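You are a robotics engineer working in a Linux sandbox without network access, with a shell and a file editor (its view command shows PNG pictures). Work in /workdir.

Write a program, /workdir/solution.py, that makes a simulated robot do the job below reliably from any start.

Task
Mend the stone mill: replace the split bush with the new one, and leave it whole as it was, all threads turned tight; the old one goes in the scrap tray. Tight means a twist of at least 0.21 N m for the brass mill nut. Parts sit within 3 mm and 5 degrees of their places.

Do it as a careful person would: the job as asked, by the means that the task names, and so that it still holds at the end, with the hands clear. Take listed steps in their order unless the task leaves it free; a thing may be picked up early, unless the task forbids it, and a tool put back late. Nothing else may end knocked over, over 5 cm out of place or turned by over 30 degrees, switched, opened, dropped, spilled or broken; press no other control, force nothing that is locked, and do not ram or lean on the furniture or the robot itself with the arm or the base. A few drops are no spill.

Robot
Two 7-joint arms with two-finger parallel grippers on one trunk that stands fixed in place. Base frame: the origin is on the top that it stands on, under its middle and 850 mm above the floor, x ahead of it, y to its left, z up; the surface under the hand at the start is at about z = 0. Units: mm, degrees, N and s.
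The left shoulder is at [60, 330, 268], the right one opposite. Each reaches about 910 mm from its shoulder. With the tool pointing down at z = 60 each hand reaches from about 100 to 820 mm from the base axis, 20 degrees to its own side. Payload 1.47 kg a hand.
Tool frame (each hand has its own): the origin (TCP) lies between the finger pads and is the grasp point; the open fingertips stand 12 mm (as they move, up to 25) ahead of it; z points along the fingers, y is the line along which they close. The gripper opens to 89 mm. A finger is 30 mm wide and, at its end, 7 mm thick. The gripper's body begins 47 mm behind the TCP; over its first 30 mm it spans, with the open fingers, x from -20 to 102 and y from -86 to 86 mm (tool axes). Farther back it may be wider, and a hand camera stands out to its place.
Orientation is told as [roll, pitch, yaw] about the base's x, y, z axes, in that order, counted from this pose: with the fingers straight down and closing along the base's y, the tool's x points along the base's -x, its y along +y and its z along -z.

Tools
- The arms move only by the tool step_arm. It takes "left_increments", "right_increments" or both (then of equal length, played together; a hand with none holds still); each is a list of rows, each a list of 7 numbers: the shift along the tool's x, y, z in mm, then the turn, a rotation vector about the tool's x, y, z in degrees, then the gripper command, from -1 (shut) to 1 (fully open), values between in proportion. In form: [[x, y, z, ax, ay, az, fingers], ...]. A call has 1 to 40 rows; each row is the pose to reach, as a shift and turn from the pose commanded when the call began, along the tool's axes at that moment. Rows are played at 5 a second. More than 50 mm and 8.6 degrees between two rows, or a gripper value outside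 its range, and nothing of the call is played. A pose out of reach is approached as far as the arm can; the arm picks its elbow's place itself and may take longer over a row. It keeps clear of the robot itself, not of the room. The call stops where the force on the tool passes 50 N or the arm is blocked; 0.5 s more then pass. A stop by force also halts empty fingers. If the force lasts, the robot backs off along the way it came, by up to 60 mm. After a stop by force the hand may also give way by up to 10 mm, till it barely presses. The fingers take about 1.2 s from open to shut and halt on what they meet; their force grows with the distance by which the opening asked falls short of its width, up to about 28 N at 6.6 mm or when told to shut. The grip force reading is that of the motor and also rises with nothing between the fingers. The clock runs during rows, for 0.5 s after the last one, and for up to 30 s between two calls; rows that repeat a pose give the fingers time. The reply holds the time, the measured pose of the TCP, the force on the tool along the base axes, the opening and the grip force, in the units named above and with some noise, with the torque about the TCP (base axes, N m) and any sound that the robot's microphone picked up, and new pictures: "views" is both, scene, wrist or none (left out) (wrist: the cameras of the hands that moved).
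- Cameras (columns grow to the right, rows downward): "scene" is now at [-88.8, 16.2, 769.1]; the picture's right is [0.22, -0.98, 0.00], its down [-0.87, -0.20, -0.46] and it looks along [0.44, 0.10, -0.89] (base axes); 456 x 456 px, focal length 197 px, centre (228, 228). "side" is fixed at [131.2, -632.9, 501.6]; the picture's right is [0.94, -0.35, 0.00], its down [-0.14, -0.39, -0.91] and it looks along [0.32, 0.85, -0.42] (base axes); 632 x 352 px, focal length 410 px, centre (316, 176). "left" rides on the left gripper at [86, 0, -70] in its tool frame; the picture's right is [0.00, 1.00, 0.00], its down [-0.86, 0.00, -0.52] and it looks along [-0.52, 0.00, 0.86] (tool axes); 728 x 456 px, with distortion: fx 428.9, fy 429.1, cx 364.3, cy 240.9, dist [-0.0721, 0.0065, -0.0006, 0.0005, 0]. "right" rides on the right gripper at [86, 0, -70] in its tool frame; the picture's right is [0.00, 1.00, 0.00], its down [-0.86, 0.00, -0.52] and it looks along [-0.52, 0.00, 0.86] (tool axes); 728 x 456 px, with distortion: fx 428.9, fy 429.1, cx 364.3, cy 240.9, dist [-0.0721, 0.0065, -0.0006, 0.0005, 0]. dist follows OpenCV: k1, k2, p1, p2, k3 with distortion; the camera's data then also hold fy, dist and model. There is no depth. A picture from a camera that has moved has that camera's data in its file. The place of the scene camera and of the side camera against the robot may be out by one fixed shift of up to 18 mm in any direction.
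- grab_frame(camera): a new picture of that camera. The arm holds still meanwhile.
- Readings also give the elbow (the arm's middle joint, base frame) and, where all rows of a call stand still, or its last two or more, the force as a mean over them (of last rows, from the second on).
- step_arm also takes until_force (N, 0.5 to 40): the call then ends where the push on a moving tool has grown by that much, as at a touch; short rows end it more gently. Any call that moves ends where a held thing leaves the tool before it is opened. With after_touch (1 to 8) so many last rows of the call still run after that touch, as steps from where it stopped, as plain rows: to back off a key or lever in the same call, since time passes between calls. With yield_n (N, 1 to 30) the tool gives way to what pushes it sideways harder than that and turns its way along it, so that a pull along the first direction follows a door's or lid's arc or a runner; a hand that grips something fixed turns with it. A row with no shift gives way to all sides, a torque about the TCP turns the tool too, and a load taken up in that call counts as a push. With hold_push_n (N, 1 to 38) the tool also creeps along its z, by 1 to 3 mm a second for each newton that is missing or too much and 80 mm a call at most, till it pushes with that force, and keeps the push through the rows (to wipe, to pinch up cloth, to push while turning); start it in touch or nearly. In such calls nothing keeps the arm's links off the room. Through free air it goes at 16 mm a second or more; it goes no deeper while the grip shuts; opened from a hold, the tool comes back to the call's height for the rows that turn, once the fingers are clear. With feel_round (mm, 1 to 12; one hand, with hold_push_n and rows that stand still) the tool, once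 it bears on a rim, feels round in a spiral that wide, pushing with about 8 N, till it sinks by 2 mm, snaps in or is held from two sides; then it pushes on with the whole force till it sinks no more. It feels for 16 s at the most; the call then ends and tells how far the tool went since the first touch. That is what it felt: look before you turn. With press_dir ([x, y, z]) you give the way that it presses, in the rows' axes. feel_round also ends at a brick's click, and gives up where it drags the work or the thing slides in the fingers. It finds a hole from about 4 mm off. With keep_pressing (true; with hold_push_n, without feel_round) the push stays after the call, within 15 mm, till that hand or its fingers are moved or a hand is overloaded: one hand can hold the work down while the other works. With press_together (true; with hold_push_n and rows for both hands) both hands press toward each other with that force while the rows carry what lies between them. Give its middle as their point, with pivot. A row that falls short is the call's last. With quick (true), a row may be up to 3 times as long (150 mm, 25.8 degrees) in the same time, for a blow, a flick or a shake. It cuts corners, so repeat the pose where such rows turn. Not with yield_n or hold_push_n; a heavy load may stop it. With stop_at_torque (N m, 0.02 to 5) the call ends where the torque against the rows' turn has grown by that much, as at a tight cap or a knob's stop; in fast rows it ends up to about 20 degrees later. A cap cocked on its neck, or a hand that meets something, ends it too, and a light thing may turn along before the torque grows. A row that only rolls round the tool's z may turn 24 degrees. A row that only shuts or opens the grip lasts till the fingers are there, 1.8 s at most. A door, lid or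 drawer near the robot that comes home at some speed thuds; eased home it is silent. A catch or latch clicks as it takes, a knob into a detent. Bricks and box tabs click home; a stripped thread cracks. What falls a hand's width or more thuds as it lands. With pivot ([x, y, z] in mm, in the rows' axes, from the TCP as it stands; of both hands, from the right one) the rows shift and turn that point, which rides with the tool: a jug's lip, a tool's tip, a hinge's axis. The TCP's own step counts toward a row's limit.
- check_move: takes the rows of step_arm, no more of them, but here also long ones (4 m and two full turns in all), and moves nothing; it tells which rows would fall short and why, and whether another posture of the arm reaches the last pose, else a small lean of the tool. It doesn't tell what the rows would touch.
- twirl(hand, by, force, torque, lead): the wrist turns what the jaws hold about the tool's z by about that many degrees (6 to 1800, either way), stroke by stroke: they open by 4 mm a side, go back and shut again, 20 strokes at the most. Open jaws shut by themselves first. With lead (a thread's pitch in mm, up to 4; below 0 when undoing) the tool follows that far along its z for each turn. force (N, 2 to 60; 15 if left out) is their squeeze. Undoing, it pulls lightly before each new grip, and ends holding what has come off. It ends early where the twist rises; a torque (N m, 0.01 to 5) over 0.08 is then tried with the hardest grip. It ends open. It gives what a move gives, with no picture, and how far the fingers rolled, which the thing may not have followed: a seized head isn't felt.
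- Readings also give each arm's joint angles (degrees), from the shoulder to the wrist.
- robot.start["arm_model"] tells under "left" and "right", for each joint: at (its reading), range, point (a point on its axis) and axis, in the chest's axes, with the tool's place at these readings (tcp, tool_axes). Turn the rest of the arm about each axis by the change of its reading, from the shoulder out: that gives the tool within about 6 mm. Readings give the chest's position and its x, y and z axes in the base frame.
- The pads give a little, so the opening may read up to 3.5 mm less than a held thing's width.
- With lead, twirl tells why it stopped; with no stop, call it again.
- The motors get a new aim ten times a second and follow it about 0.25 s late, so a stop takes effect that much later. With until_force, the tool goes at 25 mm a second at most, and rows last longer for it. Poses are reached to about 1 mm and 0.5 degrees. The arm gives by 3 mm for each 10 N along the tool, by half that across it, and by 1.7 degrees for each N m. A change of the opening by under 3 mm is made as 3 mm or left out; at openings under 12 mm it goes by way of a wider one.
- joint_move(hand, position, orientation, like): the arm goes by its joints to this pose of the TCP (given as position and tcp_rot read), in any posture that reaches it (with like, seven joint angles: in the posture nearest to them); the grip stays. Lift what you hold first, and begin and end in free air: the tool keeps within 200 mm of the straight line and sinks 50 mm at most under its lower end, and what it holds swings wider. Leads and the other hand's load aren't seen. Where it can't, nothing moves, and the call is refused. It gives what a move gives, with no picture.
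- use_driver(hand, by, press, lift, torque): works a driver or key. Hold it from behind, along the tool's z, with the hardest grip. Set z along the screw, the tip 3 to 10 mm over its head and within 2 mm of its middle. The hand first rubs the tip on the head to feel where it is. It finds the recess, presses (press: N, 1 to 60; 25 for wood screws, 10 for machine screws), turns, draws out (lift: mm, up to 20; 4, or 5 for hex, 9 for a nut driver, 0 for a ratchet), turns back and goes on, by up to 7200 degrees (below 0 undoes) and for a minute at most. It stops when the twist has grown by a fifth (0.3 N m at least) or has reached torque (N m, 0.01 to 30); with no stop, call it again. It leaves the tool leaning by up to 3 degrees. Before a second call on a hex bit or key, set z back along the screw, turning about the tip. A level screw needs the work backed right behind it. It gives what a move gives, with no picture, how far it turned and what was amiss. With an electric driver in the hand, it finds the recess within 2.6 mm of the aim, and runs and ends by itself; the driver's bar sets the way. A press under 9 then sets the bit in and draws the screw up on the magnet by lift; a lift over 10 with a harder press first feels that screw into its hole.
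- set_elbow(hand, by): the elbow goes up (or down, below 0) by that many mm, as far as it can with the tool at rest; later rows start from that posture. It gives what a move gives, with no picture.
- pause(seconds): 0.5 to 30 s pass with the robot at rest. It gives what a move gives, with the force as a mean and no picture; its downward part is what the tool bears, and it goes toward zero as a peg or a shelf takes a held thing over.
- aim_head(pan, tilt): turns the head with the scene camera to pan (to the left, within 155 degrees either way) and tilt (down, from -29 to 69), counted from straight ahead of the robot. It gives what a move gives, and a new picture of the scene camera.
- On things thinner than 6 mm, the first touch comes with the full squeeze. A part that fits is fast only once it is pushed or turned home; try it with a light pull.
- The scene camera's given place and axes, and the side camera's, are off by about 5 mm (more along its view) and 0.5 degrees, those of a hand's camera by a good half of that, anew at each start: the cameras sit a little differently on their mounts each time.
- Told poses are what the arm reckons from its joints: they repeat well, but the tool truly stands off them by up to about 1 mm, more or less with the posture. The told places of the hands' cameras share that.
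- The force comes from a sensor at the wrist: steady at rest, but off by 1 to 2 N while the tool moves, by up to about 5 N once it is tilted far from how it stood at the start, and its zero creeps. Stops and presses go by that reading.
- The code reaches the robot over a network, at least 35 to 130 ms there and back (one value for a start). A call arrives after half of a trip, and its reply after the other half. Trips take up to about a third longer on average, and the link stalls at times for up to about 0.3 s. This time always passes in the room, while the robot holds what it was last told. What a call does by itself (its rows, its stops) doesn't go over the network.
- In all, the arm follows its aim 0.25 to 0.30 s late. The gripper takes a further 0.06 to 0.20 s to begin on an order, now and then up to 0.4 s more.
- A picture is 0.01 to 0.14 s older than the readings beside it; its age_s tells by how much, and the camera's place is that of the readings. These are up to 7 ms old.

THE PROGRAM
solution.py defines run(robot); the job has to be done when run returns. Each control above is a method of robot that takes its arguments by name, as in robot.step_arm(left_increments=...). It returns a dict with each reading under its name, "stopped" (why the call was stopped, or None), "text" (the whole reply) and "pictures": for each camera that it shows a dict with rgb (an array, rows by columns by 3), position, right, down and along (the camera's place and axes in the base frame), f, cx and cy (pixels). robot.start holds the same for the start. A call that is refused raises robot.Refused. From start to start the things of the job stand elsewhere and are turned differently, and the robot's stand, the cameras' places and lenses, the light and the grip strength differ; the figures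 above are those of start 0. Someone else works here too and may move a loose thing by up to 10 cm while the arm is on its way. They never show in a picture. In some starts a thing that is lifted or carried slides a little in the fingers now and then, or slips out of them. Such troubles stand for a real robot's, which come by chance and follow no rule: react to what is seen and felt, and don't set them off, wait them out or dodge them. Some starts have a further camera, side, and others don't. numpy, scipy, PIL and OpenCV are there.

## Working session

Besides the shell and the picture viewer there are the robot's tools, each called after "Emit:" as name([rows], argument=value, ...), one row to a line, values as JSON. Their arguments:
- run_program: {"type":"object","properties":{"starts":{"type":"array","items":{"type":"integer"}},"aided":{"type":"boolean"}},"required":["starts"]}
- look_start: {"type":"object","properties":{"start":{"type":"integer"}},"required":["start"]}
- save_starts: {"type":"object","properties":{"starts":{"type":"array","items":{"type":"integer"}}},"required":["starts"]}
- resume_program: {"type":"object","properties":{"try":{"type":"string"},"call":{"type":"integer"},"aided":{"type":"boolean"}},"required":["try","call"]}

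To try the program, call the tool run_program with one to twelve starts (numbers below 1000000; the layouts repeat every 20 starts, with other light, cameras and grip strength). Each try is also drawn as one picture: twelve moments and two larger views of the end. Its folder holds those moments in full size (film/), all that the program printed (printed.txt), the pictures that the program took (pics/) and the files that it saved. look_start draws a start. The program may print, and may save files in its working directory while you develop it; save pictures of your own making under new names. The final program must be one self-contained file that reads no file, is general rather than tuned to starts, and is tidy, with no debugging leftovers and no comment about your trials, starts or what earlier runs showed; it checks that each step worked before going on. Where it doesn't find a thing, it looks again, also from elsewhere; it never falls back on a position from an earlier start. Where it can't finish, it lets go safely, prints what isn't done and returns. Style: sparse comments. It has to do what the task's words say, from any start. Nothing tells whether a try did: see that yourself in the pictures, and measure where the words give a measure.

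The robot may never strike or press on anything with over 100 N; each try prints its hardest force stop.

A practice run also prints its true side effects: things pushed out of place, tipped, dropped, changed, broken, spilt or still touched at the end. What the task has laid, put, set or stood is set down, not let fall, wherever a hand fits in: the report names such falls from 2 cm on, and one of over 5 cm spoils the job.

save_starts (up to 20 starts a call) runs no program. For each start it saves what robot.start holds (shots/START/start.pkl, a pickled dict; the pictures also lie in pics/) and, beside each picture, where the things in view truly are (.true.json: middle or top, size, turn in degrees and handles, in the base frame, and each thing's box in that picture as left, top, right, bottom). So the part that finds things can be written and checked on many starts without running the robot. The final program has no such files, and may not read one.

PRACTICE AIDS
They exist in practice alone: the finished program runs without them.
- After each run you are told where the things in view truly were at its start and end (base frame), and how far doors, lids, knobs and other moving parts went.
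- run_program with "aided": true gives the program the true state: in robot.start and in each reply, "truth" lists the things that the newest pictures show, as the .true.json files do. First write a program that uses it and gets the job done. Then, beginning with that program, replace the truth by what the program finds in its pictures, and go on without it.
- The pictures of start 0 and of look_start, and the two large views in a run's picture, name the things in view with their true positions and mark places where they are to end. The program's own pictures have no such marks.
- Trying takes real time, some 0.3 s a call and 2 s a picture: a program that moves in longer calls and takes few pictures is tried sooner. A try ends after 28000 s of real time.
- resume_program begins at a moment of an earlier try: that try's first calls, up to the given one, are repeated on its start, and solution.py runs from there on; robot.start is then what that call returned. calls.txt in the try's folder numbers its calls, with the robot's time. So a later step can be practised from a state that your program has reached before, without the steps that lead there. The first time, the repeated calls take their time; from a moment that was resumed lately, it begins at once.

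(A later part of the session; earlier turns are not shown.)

View /workdir/v1.png

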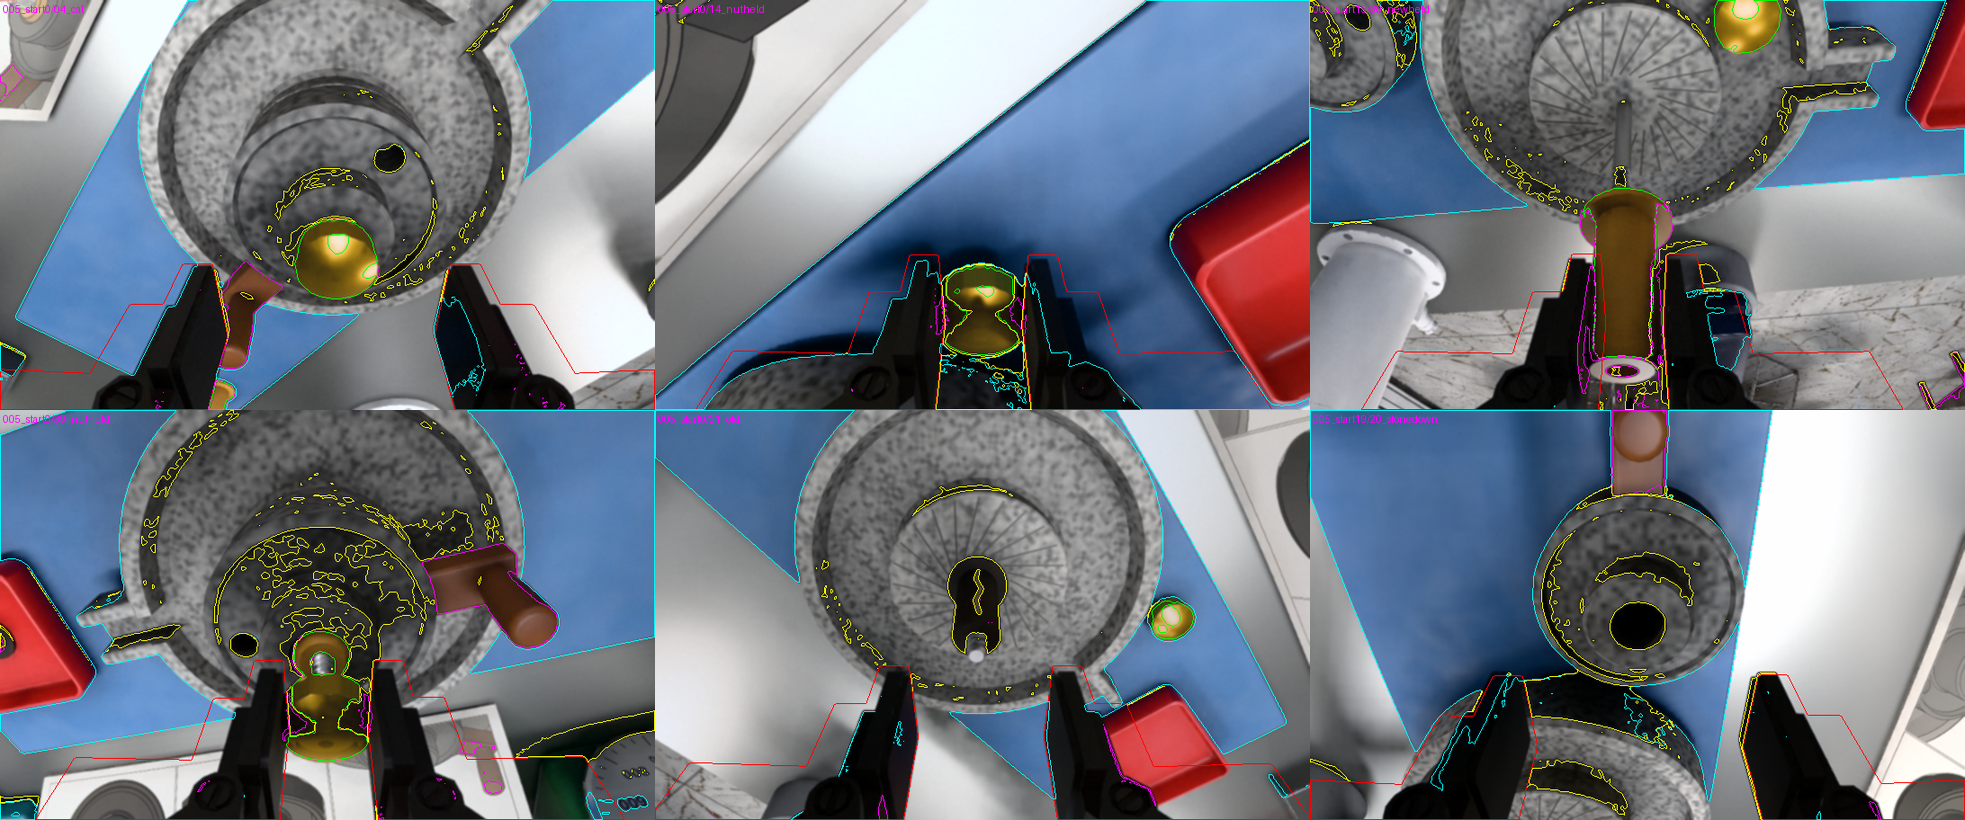

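```bash
cd /workdir; ls; ls dev src runs; cat src/a_vision.py
```

```text
dev
lst.py
m_scene.png
pics
runs
shots
solution.py
src
start0
v1.png
v2.png
dev:
aided0.py
base.py
cam.py
data.py
hues.py
kin.py
mont.py
o1.py
o2.py
pk.py
short.py
t1.py

runs:
002_start19
003_start19
004_start19
005_start0
005_start19

src:
a_vision.py
"""Mend the stone mill: take off nut and top stone, swap the bush, put it together again."""
import cv2
import numpy as np
from scipy.optimize import least_squares
from scipy.spatial.transform import Rotation

UP = np.array([0.0, 0.0, 1.0])
SHOULDER = {'left': np.array([60.0, 330.0]), 'right': np.array([60.0, -330.0])}

# Heights above the table and sizes of the parts, in mm.
BOARD, TRAY_FLOOR, TRAY_RIM, TROUGH, BED_RIM, BED_TOP = 8.0, 12.0, 33.0, 38.0, 48.0, 60.0
NUT_SEAT, THREAD_START, SPINDLE_TOP = 116.0, 124.2, 128.0
PITCH = 1.25
HANDLE = 77.0


def unit(v):
    return np.asarray(v, float) / max(np.linalg.norm(v), 1e-9)


def wrap(angle):
    return (angle + 180) % 360 - 180


def turn(axis, degrees):
    return Rotation.from_rotvec(unit(axis) * degrees, degrees=True).as_matrix()


def heading(v):
    return np.degrees(np.arctan2(v[1], v[0]))


def swing(a, b):
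    """The least rotation that takes direction a to direction b."""
    axis = np.cross(a, b)
    angle = np.degrees(np.arctan2(np.linalg.norm(axis), np.dot(a, b)))
    return turn(axis if np.linalg.norm(axis) > 1e-9 else np.cross(a, [0.6, 0.8, 0.1]), angle)


class Pose:
    def __init__(self, p, R=None):
        self.p = np.array(p, float)
        self.R = np.eye(3) if R is None else np.array(R, float)

    def __call__(self, points):
        return np.asarray(points, float) @ self.R.T + self.p

    def __mul__(self, other):
        return Pose(self(other.p), self.R @ other.R)

    def inverse(self):
        return Pose(-self.R.T @ self.p, self.R.T)

    def shifted(self, by):
        return Pose(self.p + by, self.R)

    @property
    def axis(self):
        return self.R[:, 2]

    @property
    def tilt(self):
        return np.degrees(np.arccos(np.clip(self.R[2, 2], -1, 1)))


def lathe(profile, x=0.0, n=24):
    a = np.linspace(0, 2 * np.pi, n, endpoint=False)
    return np.vstack([np.c_[x + r * np.cos(a), r * np.sin(a), np.full(n, z)] for r, z in profile])


def box(xs, ys, zs):
    return np.array([[x, y, z] for x in xs for y in ys for z in zs], float)


# Each shape is a list of convex pieces, with its origin in the middle of the part's foot.
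BUSH = [lathe([(17, 0), (17, 3)]), lathe([(11, 3), (11, 54), (9.5, 56)])]
SHAPE = {
    'nut': [lathe([(14.8, 0), (14.8, 12), (12, 15.5), (7, 18.3), (1, 19.5)])],
    'new bush': BUSH,
    'old bush': BUSH,
    'crank': [box((48, 87), (-11, 11), (14, 26)), lathe([(9, 26), (9, 63), (7, 66)], HANDLE)],
    'bore': [lathe([(12, 54)])],
    'stone': [lathe([(50, 0), (50, 36)], n=48), lathe([(24, 36), (24, 54)])],
    'bed': [lathe([(100, 0), (104, 30), (104, 40)], n=96)],
    'tray': [np.vstack([box((-50, 50), (-52, 52), (25,)), box((-42, 42), (-60, 60), (25,)),
                        box((-47, 47), (-57, 57), (0, 25))])],
}


def tip_reach(gap):
    """How far the fingertips stand ahead of the TCP at this opening."""
    return np.sqrt(55 ** 2 - (gap / 2 - 9) ** 2) - 30


def finger_pieces(gap):
    tip, y = tip_reach(gap), gap / 2
    return [box(xs, (side * y, side * (y + thick)), zs) for side in (-1, 1) for xs, thick, zs in (
        ((-15, 15), 8, (tip, -40)), ((-16, 16), 16, (tip - 18, -40)), ((-18, 20), 40, (tip - 42, -50)))]


def balanced(rgb):
    """The picture with the colour cast of its grey things taken out at each level of brightness."""
    img = cv2.GaussianBlur(rgb.astype(np.float32), (0, 0), 0.8)
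    sample = img[::3, ::3].reshape(-1, 3)
    spread = (sample.max(1) - sample.min(1)) / (sample.max(1) + 40)
    bluish = sample[:, 2] > 1.12 * sample[:, 0] + 6
    grey = sample[(spread < 0.36) & ~bluish]
    levels, casts = [0.0], [np.zeros(2)]
    for low, high in ((6, 20), (20, 45), (45, 80), (80, 130), (130, 190), (190, 240)):
        some = grey[(grey[:, 1] >= low) & (grey[:, 1] < high)]
        if len(some) > 150:
            levels.append(np.median(some[:, 1]))
            casts.append(np.median(some[:, [0, 2]] - some[:, [1]], axis=0))
    for channel, cast in zip((0, 2), np.array(casts).T):
        img[..., channel] -= np.interp(img[..., 1], levels, cast)
    return np.clip(img, 0, 255)


class View:
    """A picture with its camera, corrected by fix (shift and turn in the camera's axes)."""

    def __init__(self, picture, fix=np.zeros(6), tool=None, gap=None):
        self.told = Pose(picture['position'], np.array([picture[k] for k in ('right', 'down', 'along')]).T)
        self.correct(fix)
        self.f = picture['f']
        self.K = np.array([[self.f, 0, picture['cx']], [0, picture.get('fy', self.f), picture['cy']], [0, 0, 1]])
        self.dist = np.array(picture.get('dist', np.zeros(5)), float)
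        self.img = balanced(np.asarray(picture['rgb']))
        self.hue = cv2.cvtColor(self.img / 255, cv2.COLOR_RGB2HSV)[..., 0]
        self.value = self.img.max(2)
        self.sat = (self.value - self.img.min(2)) / (self.value + 25)
        self.tool = tool
        self.hidden = np.zeros(self.value.shape, bool)
        if tool is not None:
            self.hide(finger_pieces(gap), tool, 2 if np.any(fix) else 10)

    def correct(self, fix):
        self.camera = self.told * Pose(fix[:3], Rotation.from_rotvec(fix[3:], degrees=True).as_matrix())

    def flat(self, points):
        q = (np.atleast_2d(points) - self.camera.p) @ self.camera.R
        return q[:, :2] / np.maximum(q[:, 2:], 5.0)

    def pixels(self, points):
        q = np.clip(self.flat(points), -1.6, 1.6)
        return cv2.projectPoints(np.c_[q, np.ones(len(q))], np.zeros(3), np.zeros(3), self.K, self.dist)[0][:, 0]

    def undistort(self, pixels):
        return cv2.undistortPoints(np.array(pixels, float).reshape(-1, 1, 2), self.K, self.dist)[:, 0]

    def on_plane(self, pixel, z):
        ray = self.camera.R @ np.r_[self.undistort(pixel)[0], 1]
        return self.camera.p + ray * (z - self.camera.p[2]) / min(ray[2], -0.05)

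    def draw(self, pieces, pose):
        mask = np.zeros(self.value.shape, np.uint8)
        for piece in pieces:
            hull = cv2.convexHull(np.round(self.pixels(pose(piece)) * 8).astype(np.int32))
            cv2.fillConvexPoly(mask, hull, 1, shift=3)
        return mask > 0

    def hide(self, pieces, pose, margin):
        self.hidden |= grown(self.draw(pieces, pose), margin)

    def tinted(self, low, high, sat):
        return ((self.hue - low) % 360 <= high - low) & (self.sat > sat)

    @property
    def blue(self):
        return self.tinted(190, 245, 0.13)

    def masks(self, name):
        """Masks in one of which the named thing stands out."""
        if name in ('nut', 'new bush'):
            return [self.tinted(28, 85, sat) for sat in (0.42, 0.28)]
        if name == 'crank':
            return [self.tinted(5, 31, sat) for sat in (0.2, 0.35)]
        if name == 'tray':
            return [self.tinted(-20, 12, 0.25)]
        return [(self.value < level) & ~self.tinted(190, 245, 0.2) for level in (16, 26, 40, 58, 80)]

    def blobs(self, name, least=30):
        for mask in self.masks(name):
            mask = cv2.morphologyEx((mask & ~self.hidden).astype(np.uint8), cv2.MORPH_CLOSE, np.ones((3, 3)))
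            if self.tool is not None:
                mask = cv2.morphologyEx(mask, cv2.MORPH_OPEN, np.ones((3, 3)))
            for contour in cv2.findContours(mask, cv2.RETR_EXTERNAL, cv2.CHAIN_APPROX_NONE)[0]:
                if cv2.contourArea(contour) >= least:
                    yield Blob(self, contour)

    def usable(self, pixels):
        """Those edge pixels that border neither on the picture's frame nor on what is hidden."""
        bad = grown(self.hidden, 3)
        bad[:3] = bad[-3:] = bad[:, :3] = bad[:, -3:] = True
        return pixels[~bad[pixels[:, 1], pixels[:, 0]]]

    def distance(self, pieces, pose, edge):
        """Signed distance in pixels of the edge points from the silhouette of the pieces."""
        each = []
        for piece in pieces:
            corners = self.flat(pose(piece))
            hull = corners[cv2.convexHull(corners.astype(np.float32), returnPoints=False)[:, 0]]
            side = np.roll(hull, -1, 0) - hull
            normal = np.c_[side[:, 1], -side[:, 0]] / np.maximum(np.hypot(*side.T), 1e-12)[:, None]
            each.append((edge @ normal.T - (normal * hull).sum(1)).max(1))
        return np.min(each, 0) * self.f + 0.5


def grown(mask, by):
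    kernel = cv2.getStructuringElement(cv2.MORPH_ELLIPSE, (2 * by + 1, 2 * by + 1))
    return cv2.dilate(mask.astype(np.uint8), kernel) > 0


class Blob:
    def __init__(self, view, contour):
        self.view, self.contour = view, contour
        self.area = cv2.contourArea(contour)
        moments = cv2.moments(contour)
        self.centre = np.array([moments['m10'], moments['m01']]) / moments['m00']

    @property
    def edge(self):
        pixels = self.view.usable(self.contour[:, 0])
        return self.view.undistort(pixels[::len(pixels) // 150 + 1]) if len(pixels) else np.zeros((0, 2))

    def overlap(self, pieces, pose):
        own = cv2.drawContours(np.zeros(self.view.value.shape, np.uint8), [self.contour], 0, 1, -1) > 0
        model = self.view.draw(pieces, pose) & ~self.view.hidden
        return (own & model).sum() / max((own | model).sum(), 1)


def fit(sightings, pose_of, spread):
    """Fit pose_of(x) to (view, pieces, edge) sightings; spread is how far each x may plausibly be from 0."""
    spread = np.r_[spread, 0.3]

    def misses(x):
        pose = pose_of(x[:-1])
        return np.concatenate([v.distance(pieces, pose, edge) - x[-1] for v, pieces, edge in sightings])

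    x = np.zeros(len(spread))
    for soft, loss in ((4.0, 'soft_l1'), (1.0, 'cauchy')):
        x = least_squares(lambda x: np.r_[misses(x), x / spread], x, loss=loss, f_scale=soft,
                          diff_step=1e-4, x_scale=np.minimum(spread, 5), xtol=1e-3, ftol=1e-3, max_nfev=25).x
    return pose_of(x[:-1]), float(np.mean(np.minimum(np.abs(misses(x)), 4)))
```

```bash
cd /workdir; cat dev/aided0.py; cat dev/data.py; cat dev/pk.py; cat dev/kin.py; cat dev/t1.py
```

```text
import numpy as np, cv2, pickle, time
from scipy.spatial.transform import Rotation as Rot
DOWN = np.diag([-1.0, 1.0, -1.0]); Z=np.array([0,0,1.])
def rot(yaw=0, pitch=0, roll=0):
    return Rot.from_euler('xyz', [roll, pitch, yaw], degrees=True).as_matrix() @ DOWN
KEY=['brass mill nut','top millstone','new bush','split bush','scrap tray','stone mill bed']
SEEN={}
def truth(d):
    t = d['truth']
    if isinstance(t, dict): t = t['things']
    T={x['name']: x for x in t}
    for k in KEY:
        if k in T:
            v=(T[k]['centre'],T[k]['yaw'],T[k]['tilt'])
            if k not in SEEN or v!=(SEEN[k]['centre'],SEEN[k]['yaw'],SEEN[k]['tilt']): print('      TRUE',k,*v)
            SEEN[k]=T[k]
    return T
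def at(k): return np.array(SEEN[k]['centre'])*[1,1,0]
N=[0]
class Arm:
    def __init__(s, robot, hand):
        s.r, s.h = robot, hand
        s.take(robot.start,True); s.g = 1.0
    def take(s, d, sync=False):
        s.d = d
        s.m = np.array(d[s.h+'_position'], float)
        e = d[s.h+'_tcp_rot']; s.M = rot(e[2], e[1], e[0])
        if sync or d['stopped']: s.p,s.R=s.m.copy(),s.M.copy()
        s.q=d[s.h+'_joint angles']; s.F=np.array(d[s.h+'_contact_force']); s.T=np.array(d[s.h+'_torque']); s.gap=d[s.h+'_finger_gap']
        return d
    def rows(s, p, R=None, g=None, step=40, ang=8):
        R = s.R if R is None else R
        dp = s.R.T @ (np.array(p, float) - s.p)
        rv = Rot.from_matrix(s.R.T @ R).as_rotvec(degrees=True)
        n = int(max(1, np.ceil(np.linalg.norm(dp)/step), np.ceil(np.linalg.norm(rv)/ang)))
        g = s.g if g is None else g
        return [[*map(float, dp*k/n), *map(float, rv*k/n), g] for k in range(1, n+1)]
    def step(s, rows, t='', **k):
        s.g = rows[-1][6]
        d=s.r.step_arm(**{s.h+'_increments': rows}, **k)
        s.p=s.p+s.R@rows[-1][:3]; s.R=s.R@Rot.from_rotvec(rows[-1][3:6],degrees=True).as_matrix()
        s.take(d); s.say(t); return d
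    def go(s, p, R=None, g=None, step=40, hold=0, **k):
        rows = s.rows(p, R, g, step)
        return s.step(rows + [rows[-1]]*hold, 'go', **k)
    def roll(s, by, dz=0, rate=22, **k):
        n=int(np.ceil(abs(by)/rate))
        return s.step([[0,0,dz*i/n,0,0,by*i/n,s.g] for i in range(1,n+1)],'roll %d'%by,**k)
    def grip(s, g): s.step([[0]*6+[g]],'grip')
    def say(s, t=''):
        d, h = s.d, s.h
        ex=' | '.join(l for l in d['text'].split('\n') if not l.startswith(('left','right','chest','head','time')))
        print(h[0], t, d[h+'_position'], 'err',np.round(s.m-s.p,1), d[h+'_tcp_rot'], 'F', s.F, 'T', s.T, 'gap', s.gap, d[h+'_grip_force'], 'q', np.round(s.q).astype(int), 't', d['time'], ex[:110])
        truth(d)
    def joint(s,p,yaw,like):
        s.take(s.r.joint_move(hand=s.h,position=list(map(float,p)),orientation=[0,0,yaw],like=like),True); s.say('joint')
    def pic(s, name, cam=None):
        d = s.r.grab_frame(camera=cam or s.h); truth(d); N[0]+=1
        pickle.dump((d, s.m, s.M, dict(SEEN), s.gap), open('%02d_%s.pkl'%(N[0],name), 'wb'))
    def ok(s,p,R):
        t=s.r.check_move(**{s.h+'_increments': s.rows(p, R)})['text']; print('   check',t[:150]); return 'every row' in t

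def run(robot):
    t0=time.time()
    truth(robot.start)
    L, R = Arm(robot, 'left'), Arm(robot, 'right')
    LP,RP=[330,600,430],[330,-600,430]
    for A,P,y in ((L,LP,150),(R,RP,-150)):
        A.go([*A.p[:2],430]); A.joint(P,y,[-45,-13,0,97,0,96,-70])
    R.pic('scene','scene')
    m=at('brass mill nut'); yaw=SEEN['top millstone']['yaw']
    u=Rot.from_euler('z',yaw+90,degrees=True).apply([1,0,0]); v=np.cross(Z,u)
    for A,P,sg in ((L,LP,1),(R,RP,-1)):
        A.go(m+300*Z,rot(130*sg),g=0.6); A.pic('cal')
        A.go(m+200*Z,rot(40*sg)); A.pic('cal')
        A.go(m+165*Z,rot(130*sg)); A.pic('cal')
        A.go(m+200*Z,rot(220*sg)); A.pic('cal')
        A.go(m+220*Z+[0,60,0],rot(150*sg)); A.pic('cal')
        if A is L: A.go(m+400*Z); A.go(P,rot(150))
    R.go(m+180*Z,rot(-130),g=0)
    R.roll(R.q[6]*-1+135)
    R.go(m+141.5*Z,step=10)
    turned=0
    for k in range(12):
        R.grip(-1)
        if k==0:
            R.pic('nutgrip')
            for i in range(5): R.roll(-1.5)
            R.roll(-262.5,dz=-0.94)
        else: R.roll(-270,dz=-0.94)
        p=R.p.copy(); R.go(p+2.5*Z,hold=1)
        if R.F[2]>-2.5: break
        R.go(p); R.grip(0); R.roll(270)
    R.go(m+165*Z,step=5); R.pic('nutheld')
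    n=m+78*u-125*v
    R.go(R.p,rot(-100)); R.go(n+165*Z,rot(-220),step=20); R.go(n+48*Z,step=20); R.pic('nutheld')
    R.go(n+30*Z,step=2,until_force=3); R.grip(0.1); R.go(n+80*Z); R.pic('nutdown')
    R.go(n+180*Z); R.go(m+180*Z,rot(yaw),g=0.6); R.pic('stone')
    R.go(m+120*Z,step=15); R.grip(-1); R.pic('stoneheld')
    R.go(m+140*Z,step=5); R.go(m+195*Z,step=10); R.pic('stoneheld')
    s=m+55*u+165*v
    R.go(s+195*Z,step=20); R.go(s+78*Z,step=20); R.pic('stoneheld'); R.go(s+60*Z,step=2,until_force=8); R.grip(0.6)
    R.go(s+128*Z); R.pic('stonedown'); R.go(s+180*Z)
    R.go(m+180*Z,rot(-130),g=0); R.pic('old'); R.go(m+108*Z,step=15); R.grip(-1); R.pic('oldheld')
    R.go(m+186*Z,step=8); R.pic('oldheld'); t=at('scrap tray')
    R.go(t+186*Z,step=25); R.pic('tray'); t=at('scrap tray'); R.go(t+70*Z,step=25); R.go(t+50*Z,step=2,until_force=3); R.grip(0.1)
    R.go(t+150*Z); R.pic('olddown'); R.go(t+300*Z); R.go(RP,rot(-150)); R.pic('scene','scene')
    b=at('new bush'); out=b-[60,330,0]; out/=np.linalg.norm(out); f=np.degrees(np.arctan2(out[1],out[0]))
    L.go(b+out*140+250*Z,rot(180+f),g=0); L.pic('new'); b=at('new bush')
    for lean in (0,10,15,20,25):
        G=rot(180+f,-lean)
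        if L.ok(b+56*Z,G): break
    L.go(b+56*Z-G[:,2]*60,G); L.pic('new'); b=at('new bush')
    L.go(b+56*Z,step=15); L.grip(-1); L.pic('newheld')
    L.go(b+120*Z+out*15,step=15); L.go(b+190*Z+out*50,step=15); L.go(m+190*Z,step=25); L.pic('newheld')
    L.go(m+180*Z,hold=2); L.go(m+160*Z,step=1.5,until_force=3); L.pic('newheld')
    if L.d['stopped']:
        L.step([[0]*6+[-1]]*5,'feel',hold_push_n=8,feel_round=4,press_dir=list(map(float,L.R.T@-Z))); print(L.d['text'])
    L.go(L.p*[1,1,0]+100*Z,step=4,until_force=6); L.grip(0); L.go(L.p+80*Z,step=15); L.pic('newon')
    L.go(m+400*Z); L.go(LP,rot(150))
    s=at('top millstone')-v*18.5
    R.go(m+300*Z,rot(yaw),g=0.6); R.go(s+180*Z); R.go(s+128*Z); R.pic('stonedown'); s=at('top millstone')-v*18.5
    R.go(s+68*Z,step=15); R.grip(-1); R.go(s+195*Z,step=15); R.go(m+195*Z,step=20); R.pic('stoneheld')
    R.go(m+112*Z,step=4,until_force=5); R.pic('stoneheld'); R.grip(0.6); R.go(m+180*Z); R.pic('stone')
    n=at('brass mill nut')
    R.go(n+180*Z,rot(-220),g=0.1); R.go(n+80*Z); R.pic('nutdown'); n=at('brass mill nut')
    R.go(n+34*Z,step=10); R.grip(-1); R.pic('nutheld'); R.go(n+170*Z,step=15); R.go(m+170*Z,rot(-130),step=20); R.roll(-135-R.q[6]); R.go(m+160*Z,hold=1); R.pic('nutheld')
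    R.go(m+140*Z,step=1,until_force=3); R.pic('nutheld')
    for k in range(12):
        R.go(R.p-1*Z)
        R.roll(270,dz=0.94,rate=15,stop_at_torque=0.08)
        if R.d['stopped']: break
        p=R.p+Z; R.go(p+2*Z,hold=1); R.go(p)
        R.grip(0); R.roll(-270); R.grip(-1)
    for i in range(25):
        R.roll(1.5)
        if abs(R.T[2])>0.3: break
    R.grip(0.1); R.go(m+200*Z); R.pic('end'); print('real',time.time()-t0)
import sys,glob,pickle,numpy as np,cv2
sys.path.insert(0,'/workdir/src'); sys.path.insert(0,'/workdir/dev')
from a_vision import *
from pk import mont
def load(f,fix=np.zeros(6)):
    d,p,R,seen,gap=pickle.load(open(f,'rb')); (cn,c),=d['pictures'].items()
    v=View(c,fix,Pose(p,R),gap) if cn in('left','right') else View(c)
    v.cn,v.seen,v.rgb,v.name=cn,seen,c['rgb'],f.split('/')[-1][:-4]; return v
def paint(v,items,pts=()):
    im=v.rgb.copy()
    for m,col in items:
        cs=cv2.findContours(m.astype(np.uint8),cv2.RETR_LIST,cv2.CHAIN_APPROX_NONE)[0]; cv2.drawContours(im,cs,-1,col,1)
    return im
import sys,pickle
from PIL import Image, ImageDraw
def mont(items,out,cols=3,scale=1.0):
    ims=[Image.fromarray(a) for n,a in items]
    w=int(max(i.width for i in ims)*scale);h=int(max(i.height for i in ims)*scale)
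    im=Image.new('RGB',(w*cols,h*((len(ims)+cols-1)//cols)))
    for k,(i,(n,a)) in enumerate(zip(ims,items)):
        i=i.resize((int(i.width*scale),int(i.height*scale)),Image.LANCZOS)
        ImageDraw.Draw(i).text((3,3),n,fill=(255,0,255))
        im.paste(i,(w*(k%cols),h*(k//cols)))
    im.save(out)
def cam(f): return list(pickle.load(open(f,'rb'))[0]['pictures'].values())[0]
if __name__=='__main__':
    mont([(f,cam(f)['rgb']) for f in sys.argv[4:]],sys.argv[1],int(sys.argv[2]),float(sys.argv[3]))
import pickle, numpy as np
from scipy.spatial.transform import Rotation as Rot
from scipy.optimize import least_squares
from base import rot
M=pickle.load(open('/workdir/shots/0/start.pkl','rb'))['arm_model']
def fk(h,q):
    m=M[h]; R=np.eye(3); t=np.zeros(3); pts=[]
    for a,p,ax,qq in zip(m['at'],m['point'],m['axis'],q):
        p=np.array(p); r=Rot.from_rotvec(np.array(ax)*np.radians(qq-a)).as_matrix()
        pts.append(R@p+t+[0,0,268])
        t=R@(p-r@p)+t; R=R@r
    return R@np.array(m['tcp'])+t+[0,0,268], R@np.array(m['tool_axes']).T, pts
def ik(h,p,R,q0,q3=0):
    def f(q):
        a,b,_=fk(h,q); return np.r_[a-p,Rot.from_matrix(b.T@R).as_rotvec(degrees=True)*3,(q[2]-q3)*.1]
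    r=least_squares(f,q0); return np.round(r.x),round(r.cost,2)
if __name__=='__main__':
    for h,p,y in [('left',[200,700,430],70),('left',[60,730,430],90),('left',[340,610,430],45),('left',[200,700,430],120),('right',[330,0,330],-120),('right',[330,0,380],-90),('right',[253,-394,100],-120),('right',[242,-308,70],-120),('right',[255,383,70],-180)]:
        print(h,p,y,ik(h,np.array(p),rot(y),[0,0,0,100,0,70,0]))
from data import *
items=[]
for f in ['005_start0/04_cal','005_start0/14_nutheld','005_start19/30_newheld','005_start0/39_nutheld','005_start0/21_old','005_start19/20_stonedown']:
    v=load('runs/'+f+'.pkl',np.array([0,0,1e-6,0,0,0]))
    v.rgb=v.img.astype(np.uint8)
    items.append((f,paint(v,[(v.hidden,(255,0,0)),(v.masks('nut')[0],(0,255,0)),(v.masks('crank')[0],(255,0,255)),(v.blue,(0,255,255)),(v.masks('bore')[2]&~v.hidden,(255,255,0))])))
mont(items,'v1.png',3,0.9)
```

View /workdir/start0/pics/000_side.png

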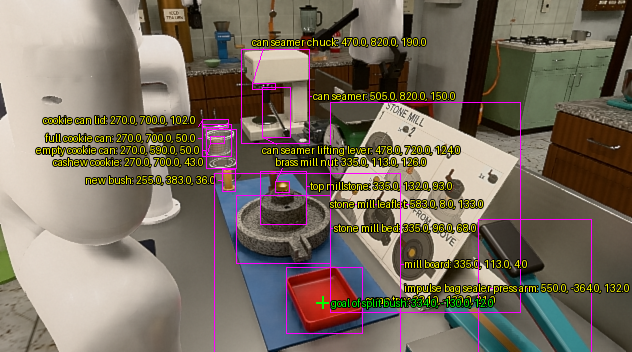

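```bash
cd /workdir; python3 dev/pk.py v1.png 3 0.9 runs/005_start0/{01,07,08,09,11,14,16,18,20}_*.pkl; python3 dev/pk.py v2.png 3 0.9 runs/005_start0/{21,23,24,27,28,30,35,38,39}_*.pkl; cat shots/0/pics/*scene*.true.json | head -c 2500; ls shots/0/pics
```

```text
{"time_s": 0.0, "things": [{"name": "stone mill bed", "centre": [335.0, 96.0, 68.0], "size": [242.0, 208.0, 120.0], "yaw": -90.0, "tilt": 0, "foot_top_z": [8.0, 128.0], "box": [201, 194, 257, 239]}, {"name": "new bush", "centre": [255.0, 383.0, 36.0], "size": [34.0, 34.0, 56.0], "yaw": -90.0, "tilt": 0, "foot_top_z": [8.0, 64.0], "box": [156, 214, 166, 226]}, {"name": "top millstone", "centre": [335.0, 132.0, 93.0], "size": [137.0, 100.0, 66.0], "yaw": -90.0, "tilt": 0, "foot_top_z": [60.0, 126.0], "box": [204, 199, 237, 223]}, {"name": "brass mill nut", "centre": [335.0, 113.0, 126.0], "size": [30.0, 30.0, 20.0], "yaw": -90.0, "tilt": 0, "foot_top_z": [116.0, 135.0], "box": [221, 201, 228, 209]}, {"name": "mill scrap", "top": [334.0, -130.0, 12.0], "size": [114.0, 94.0], "yaw": -90.0}, {"name": "stone mill leaflet", "centre": [583.0, 8.0, 133.0], "size": [420.0, 193.0, 265.0], "yaw": -90.0, "tilt": 0, "foot_top_z": [0.0, 265.0], "box": [211, 120, 322, 206]}, {"name": "cookie can lid", "centre": [270.0, 700.0, 102.0], "size": [87.0, 87.0, 4.0], "yaw": 90.0, "tilt": 0, "foot_top_z": [100.0, 104.0]}, {"name": "can seamer chuck", "centre": [470.0, 820.0, 190.0], "moves": "turns", "axis": [0.0, 0.0, 1.0], "pivot": [470.0, 820.0, 190.0], "now": -0.0, "shut_open": [0.0, 360.0]}, {"name": "cashew cookie", "centre": [270.0, 700.0, 43.0], "size": [48.0, 48.0, 9.0], "yaw": 90.0, "tilt": 0, "foot_top_z": [39.0, 48.0]}, {"name": "scrap tray", "centre": [334.0, -130.0, 21.0], "size": [120.0, 100.0, 25.0], "yaw": -90.0, "tilt":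 0, "foot_top_z": [8.0, 33.0], "box": [264, 216, 295, 243]}, {"name": "can seamer lifting lever", "centre": [478.0, 720.0, 124.0], "handles": [[454.0, 720.0, 175.0]], "moves": "turns", "axis": [0.0, -1.0, 0.0], "pivot": [520.0, 720.0, 35.0], "now": 0.0, "shut_open": [0.0, 50.0]}, {"name": "full cookie can", "centre": [270.0, 700.0, 50.0], "size": [80.0, 84.0, 100.0], "yaw": 90.0, "tilt": 0, "foot_top_z": [0.0, 100.0]}, {"name": "empty cookie can", "centre": [270.0, 590.0, 50.0], "size": [80.0, 84.0, 100.0], "yaw": 90.0, "tilt": 0, "foot_top_z": [0.0, 100.0]}, {"name": "mill board", "centre": [335.0, 113.0, 4.0], "size": [620.0, 230.0, 8.0], "yaw": -90.0, "tilt": 0, "foot_top_z": [0.0, 8.0], "box": [152, 187, 296, 259]}, {"name": "can seamer", "centre": [505.0, 820.0, 150.0], "size": [180.0, 230.0, 300.0], "yaw": -90.0, "tilt": 0, "foot_top_z": [0.0, 300.0], "box": [29, 93, 126, 161]}, {"name": "impulse bag sealer press arm", "centre": [550.0, -364000_left.json
000_left.png
000_left.true.json
000_right.json
000_right.png
000_right.true.json
000_scene.json
000_scene.png
000_scene.true.json
000_side.json
000_side.png
000_side.true.json
```

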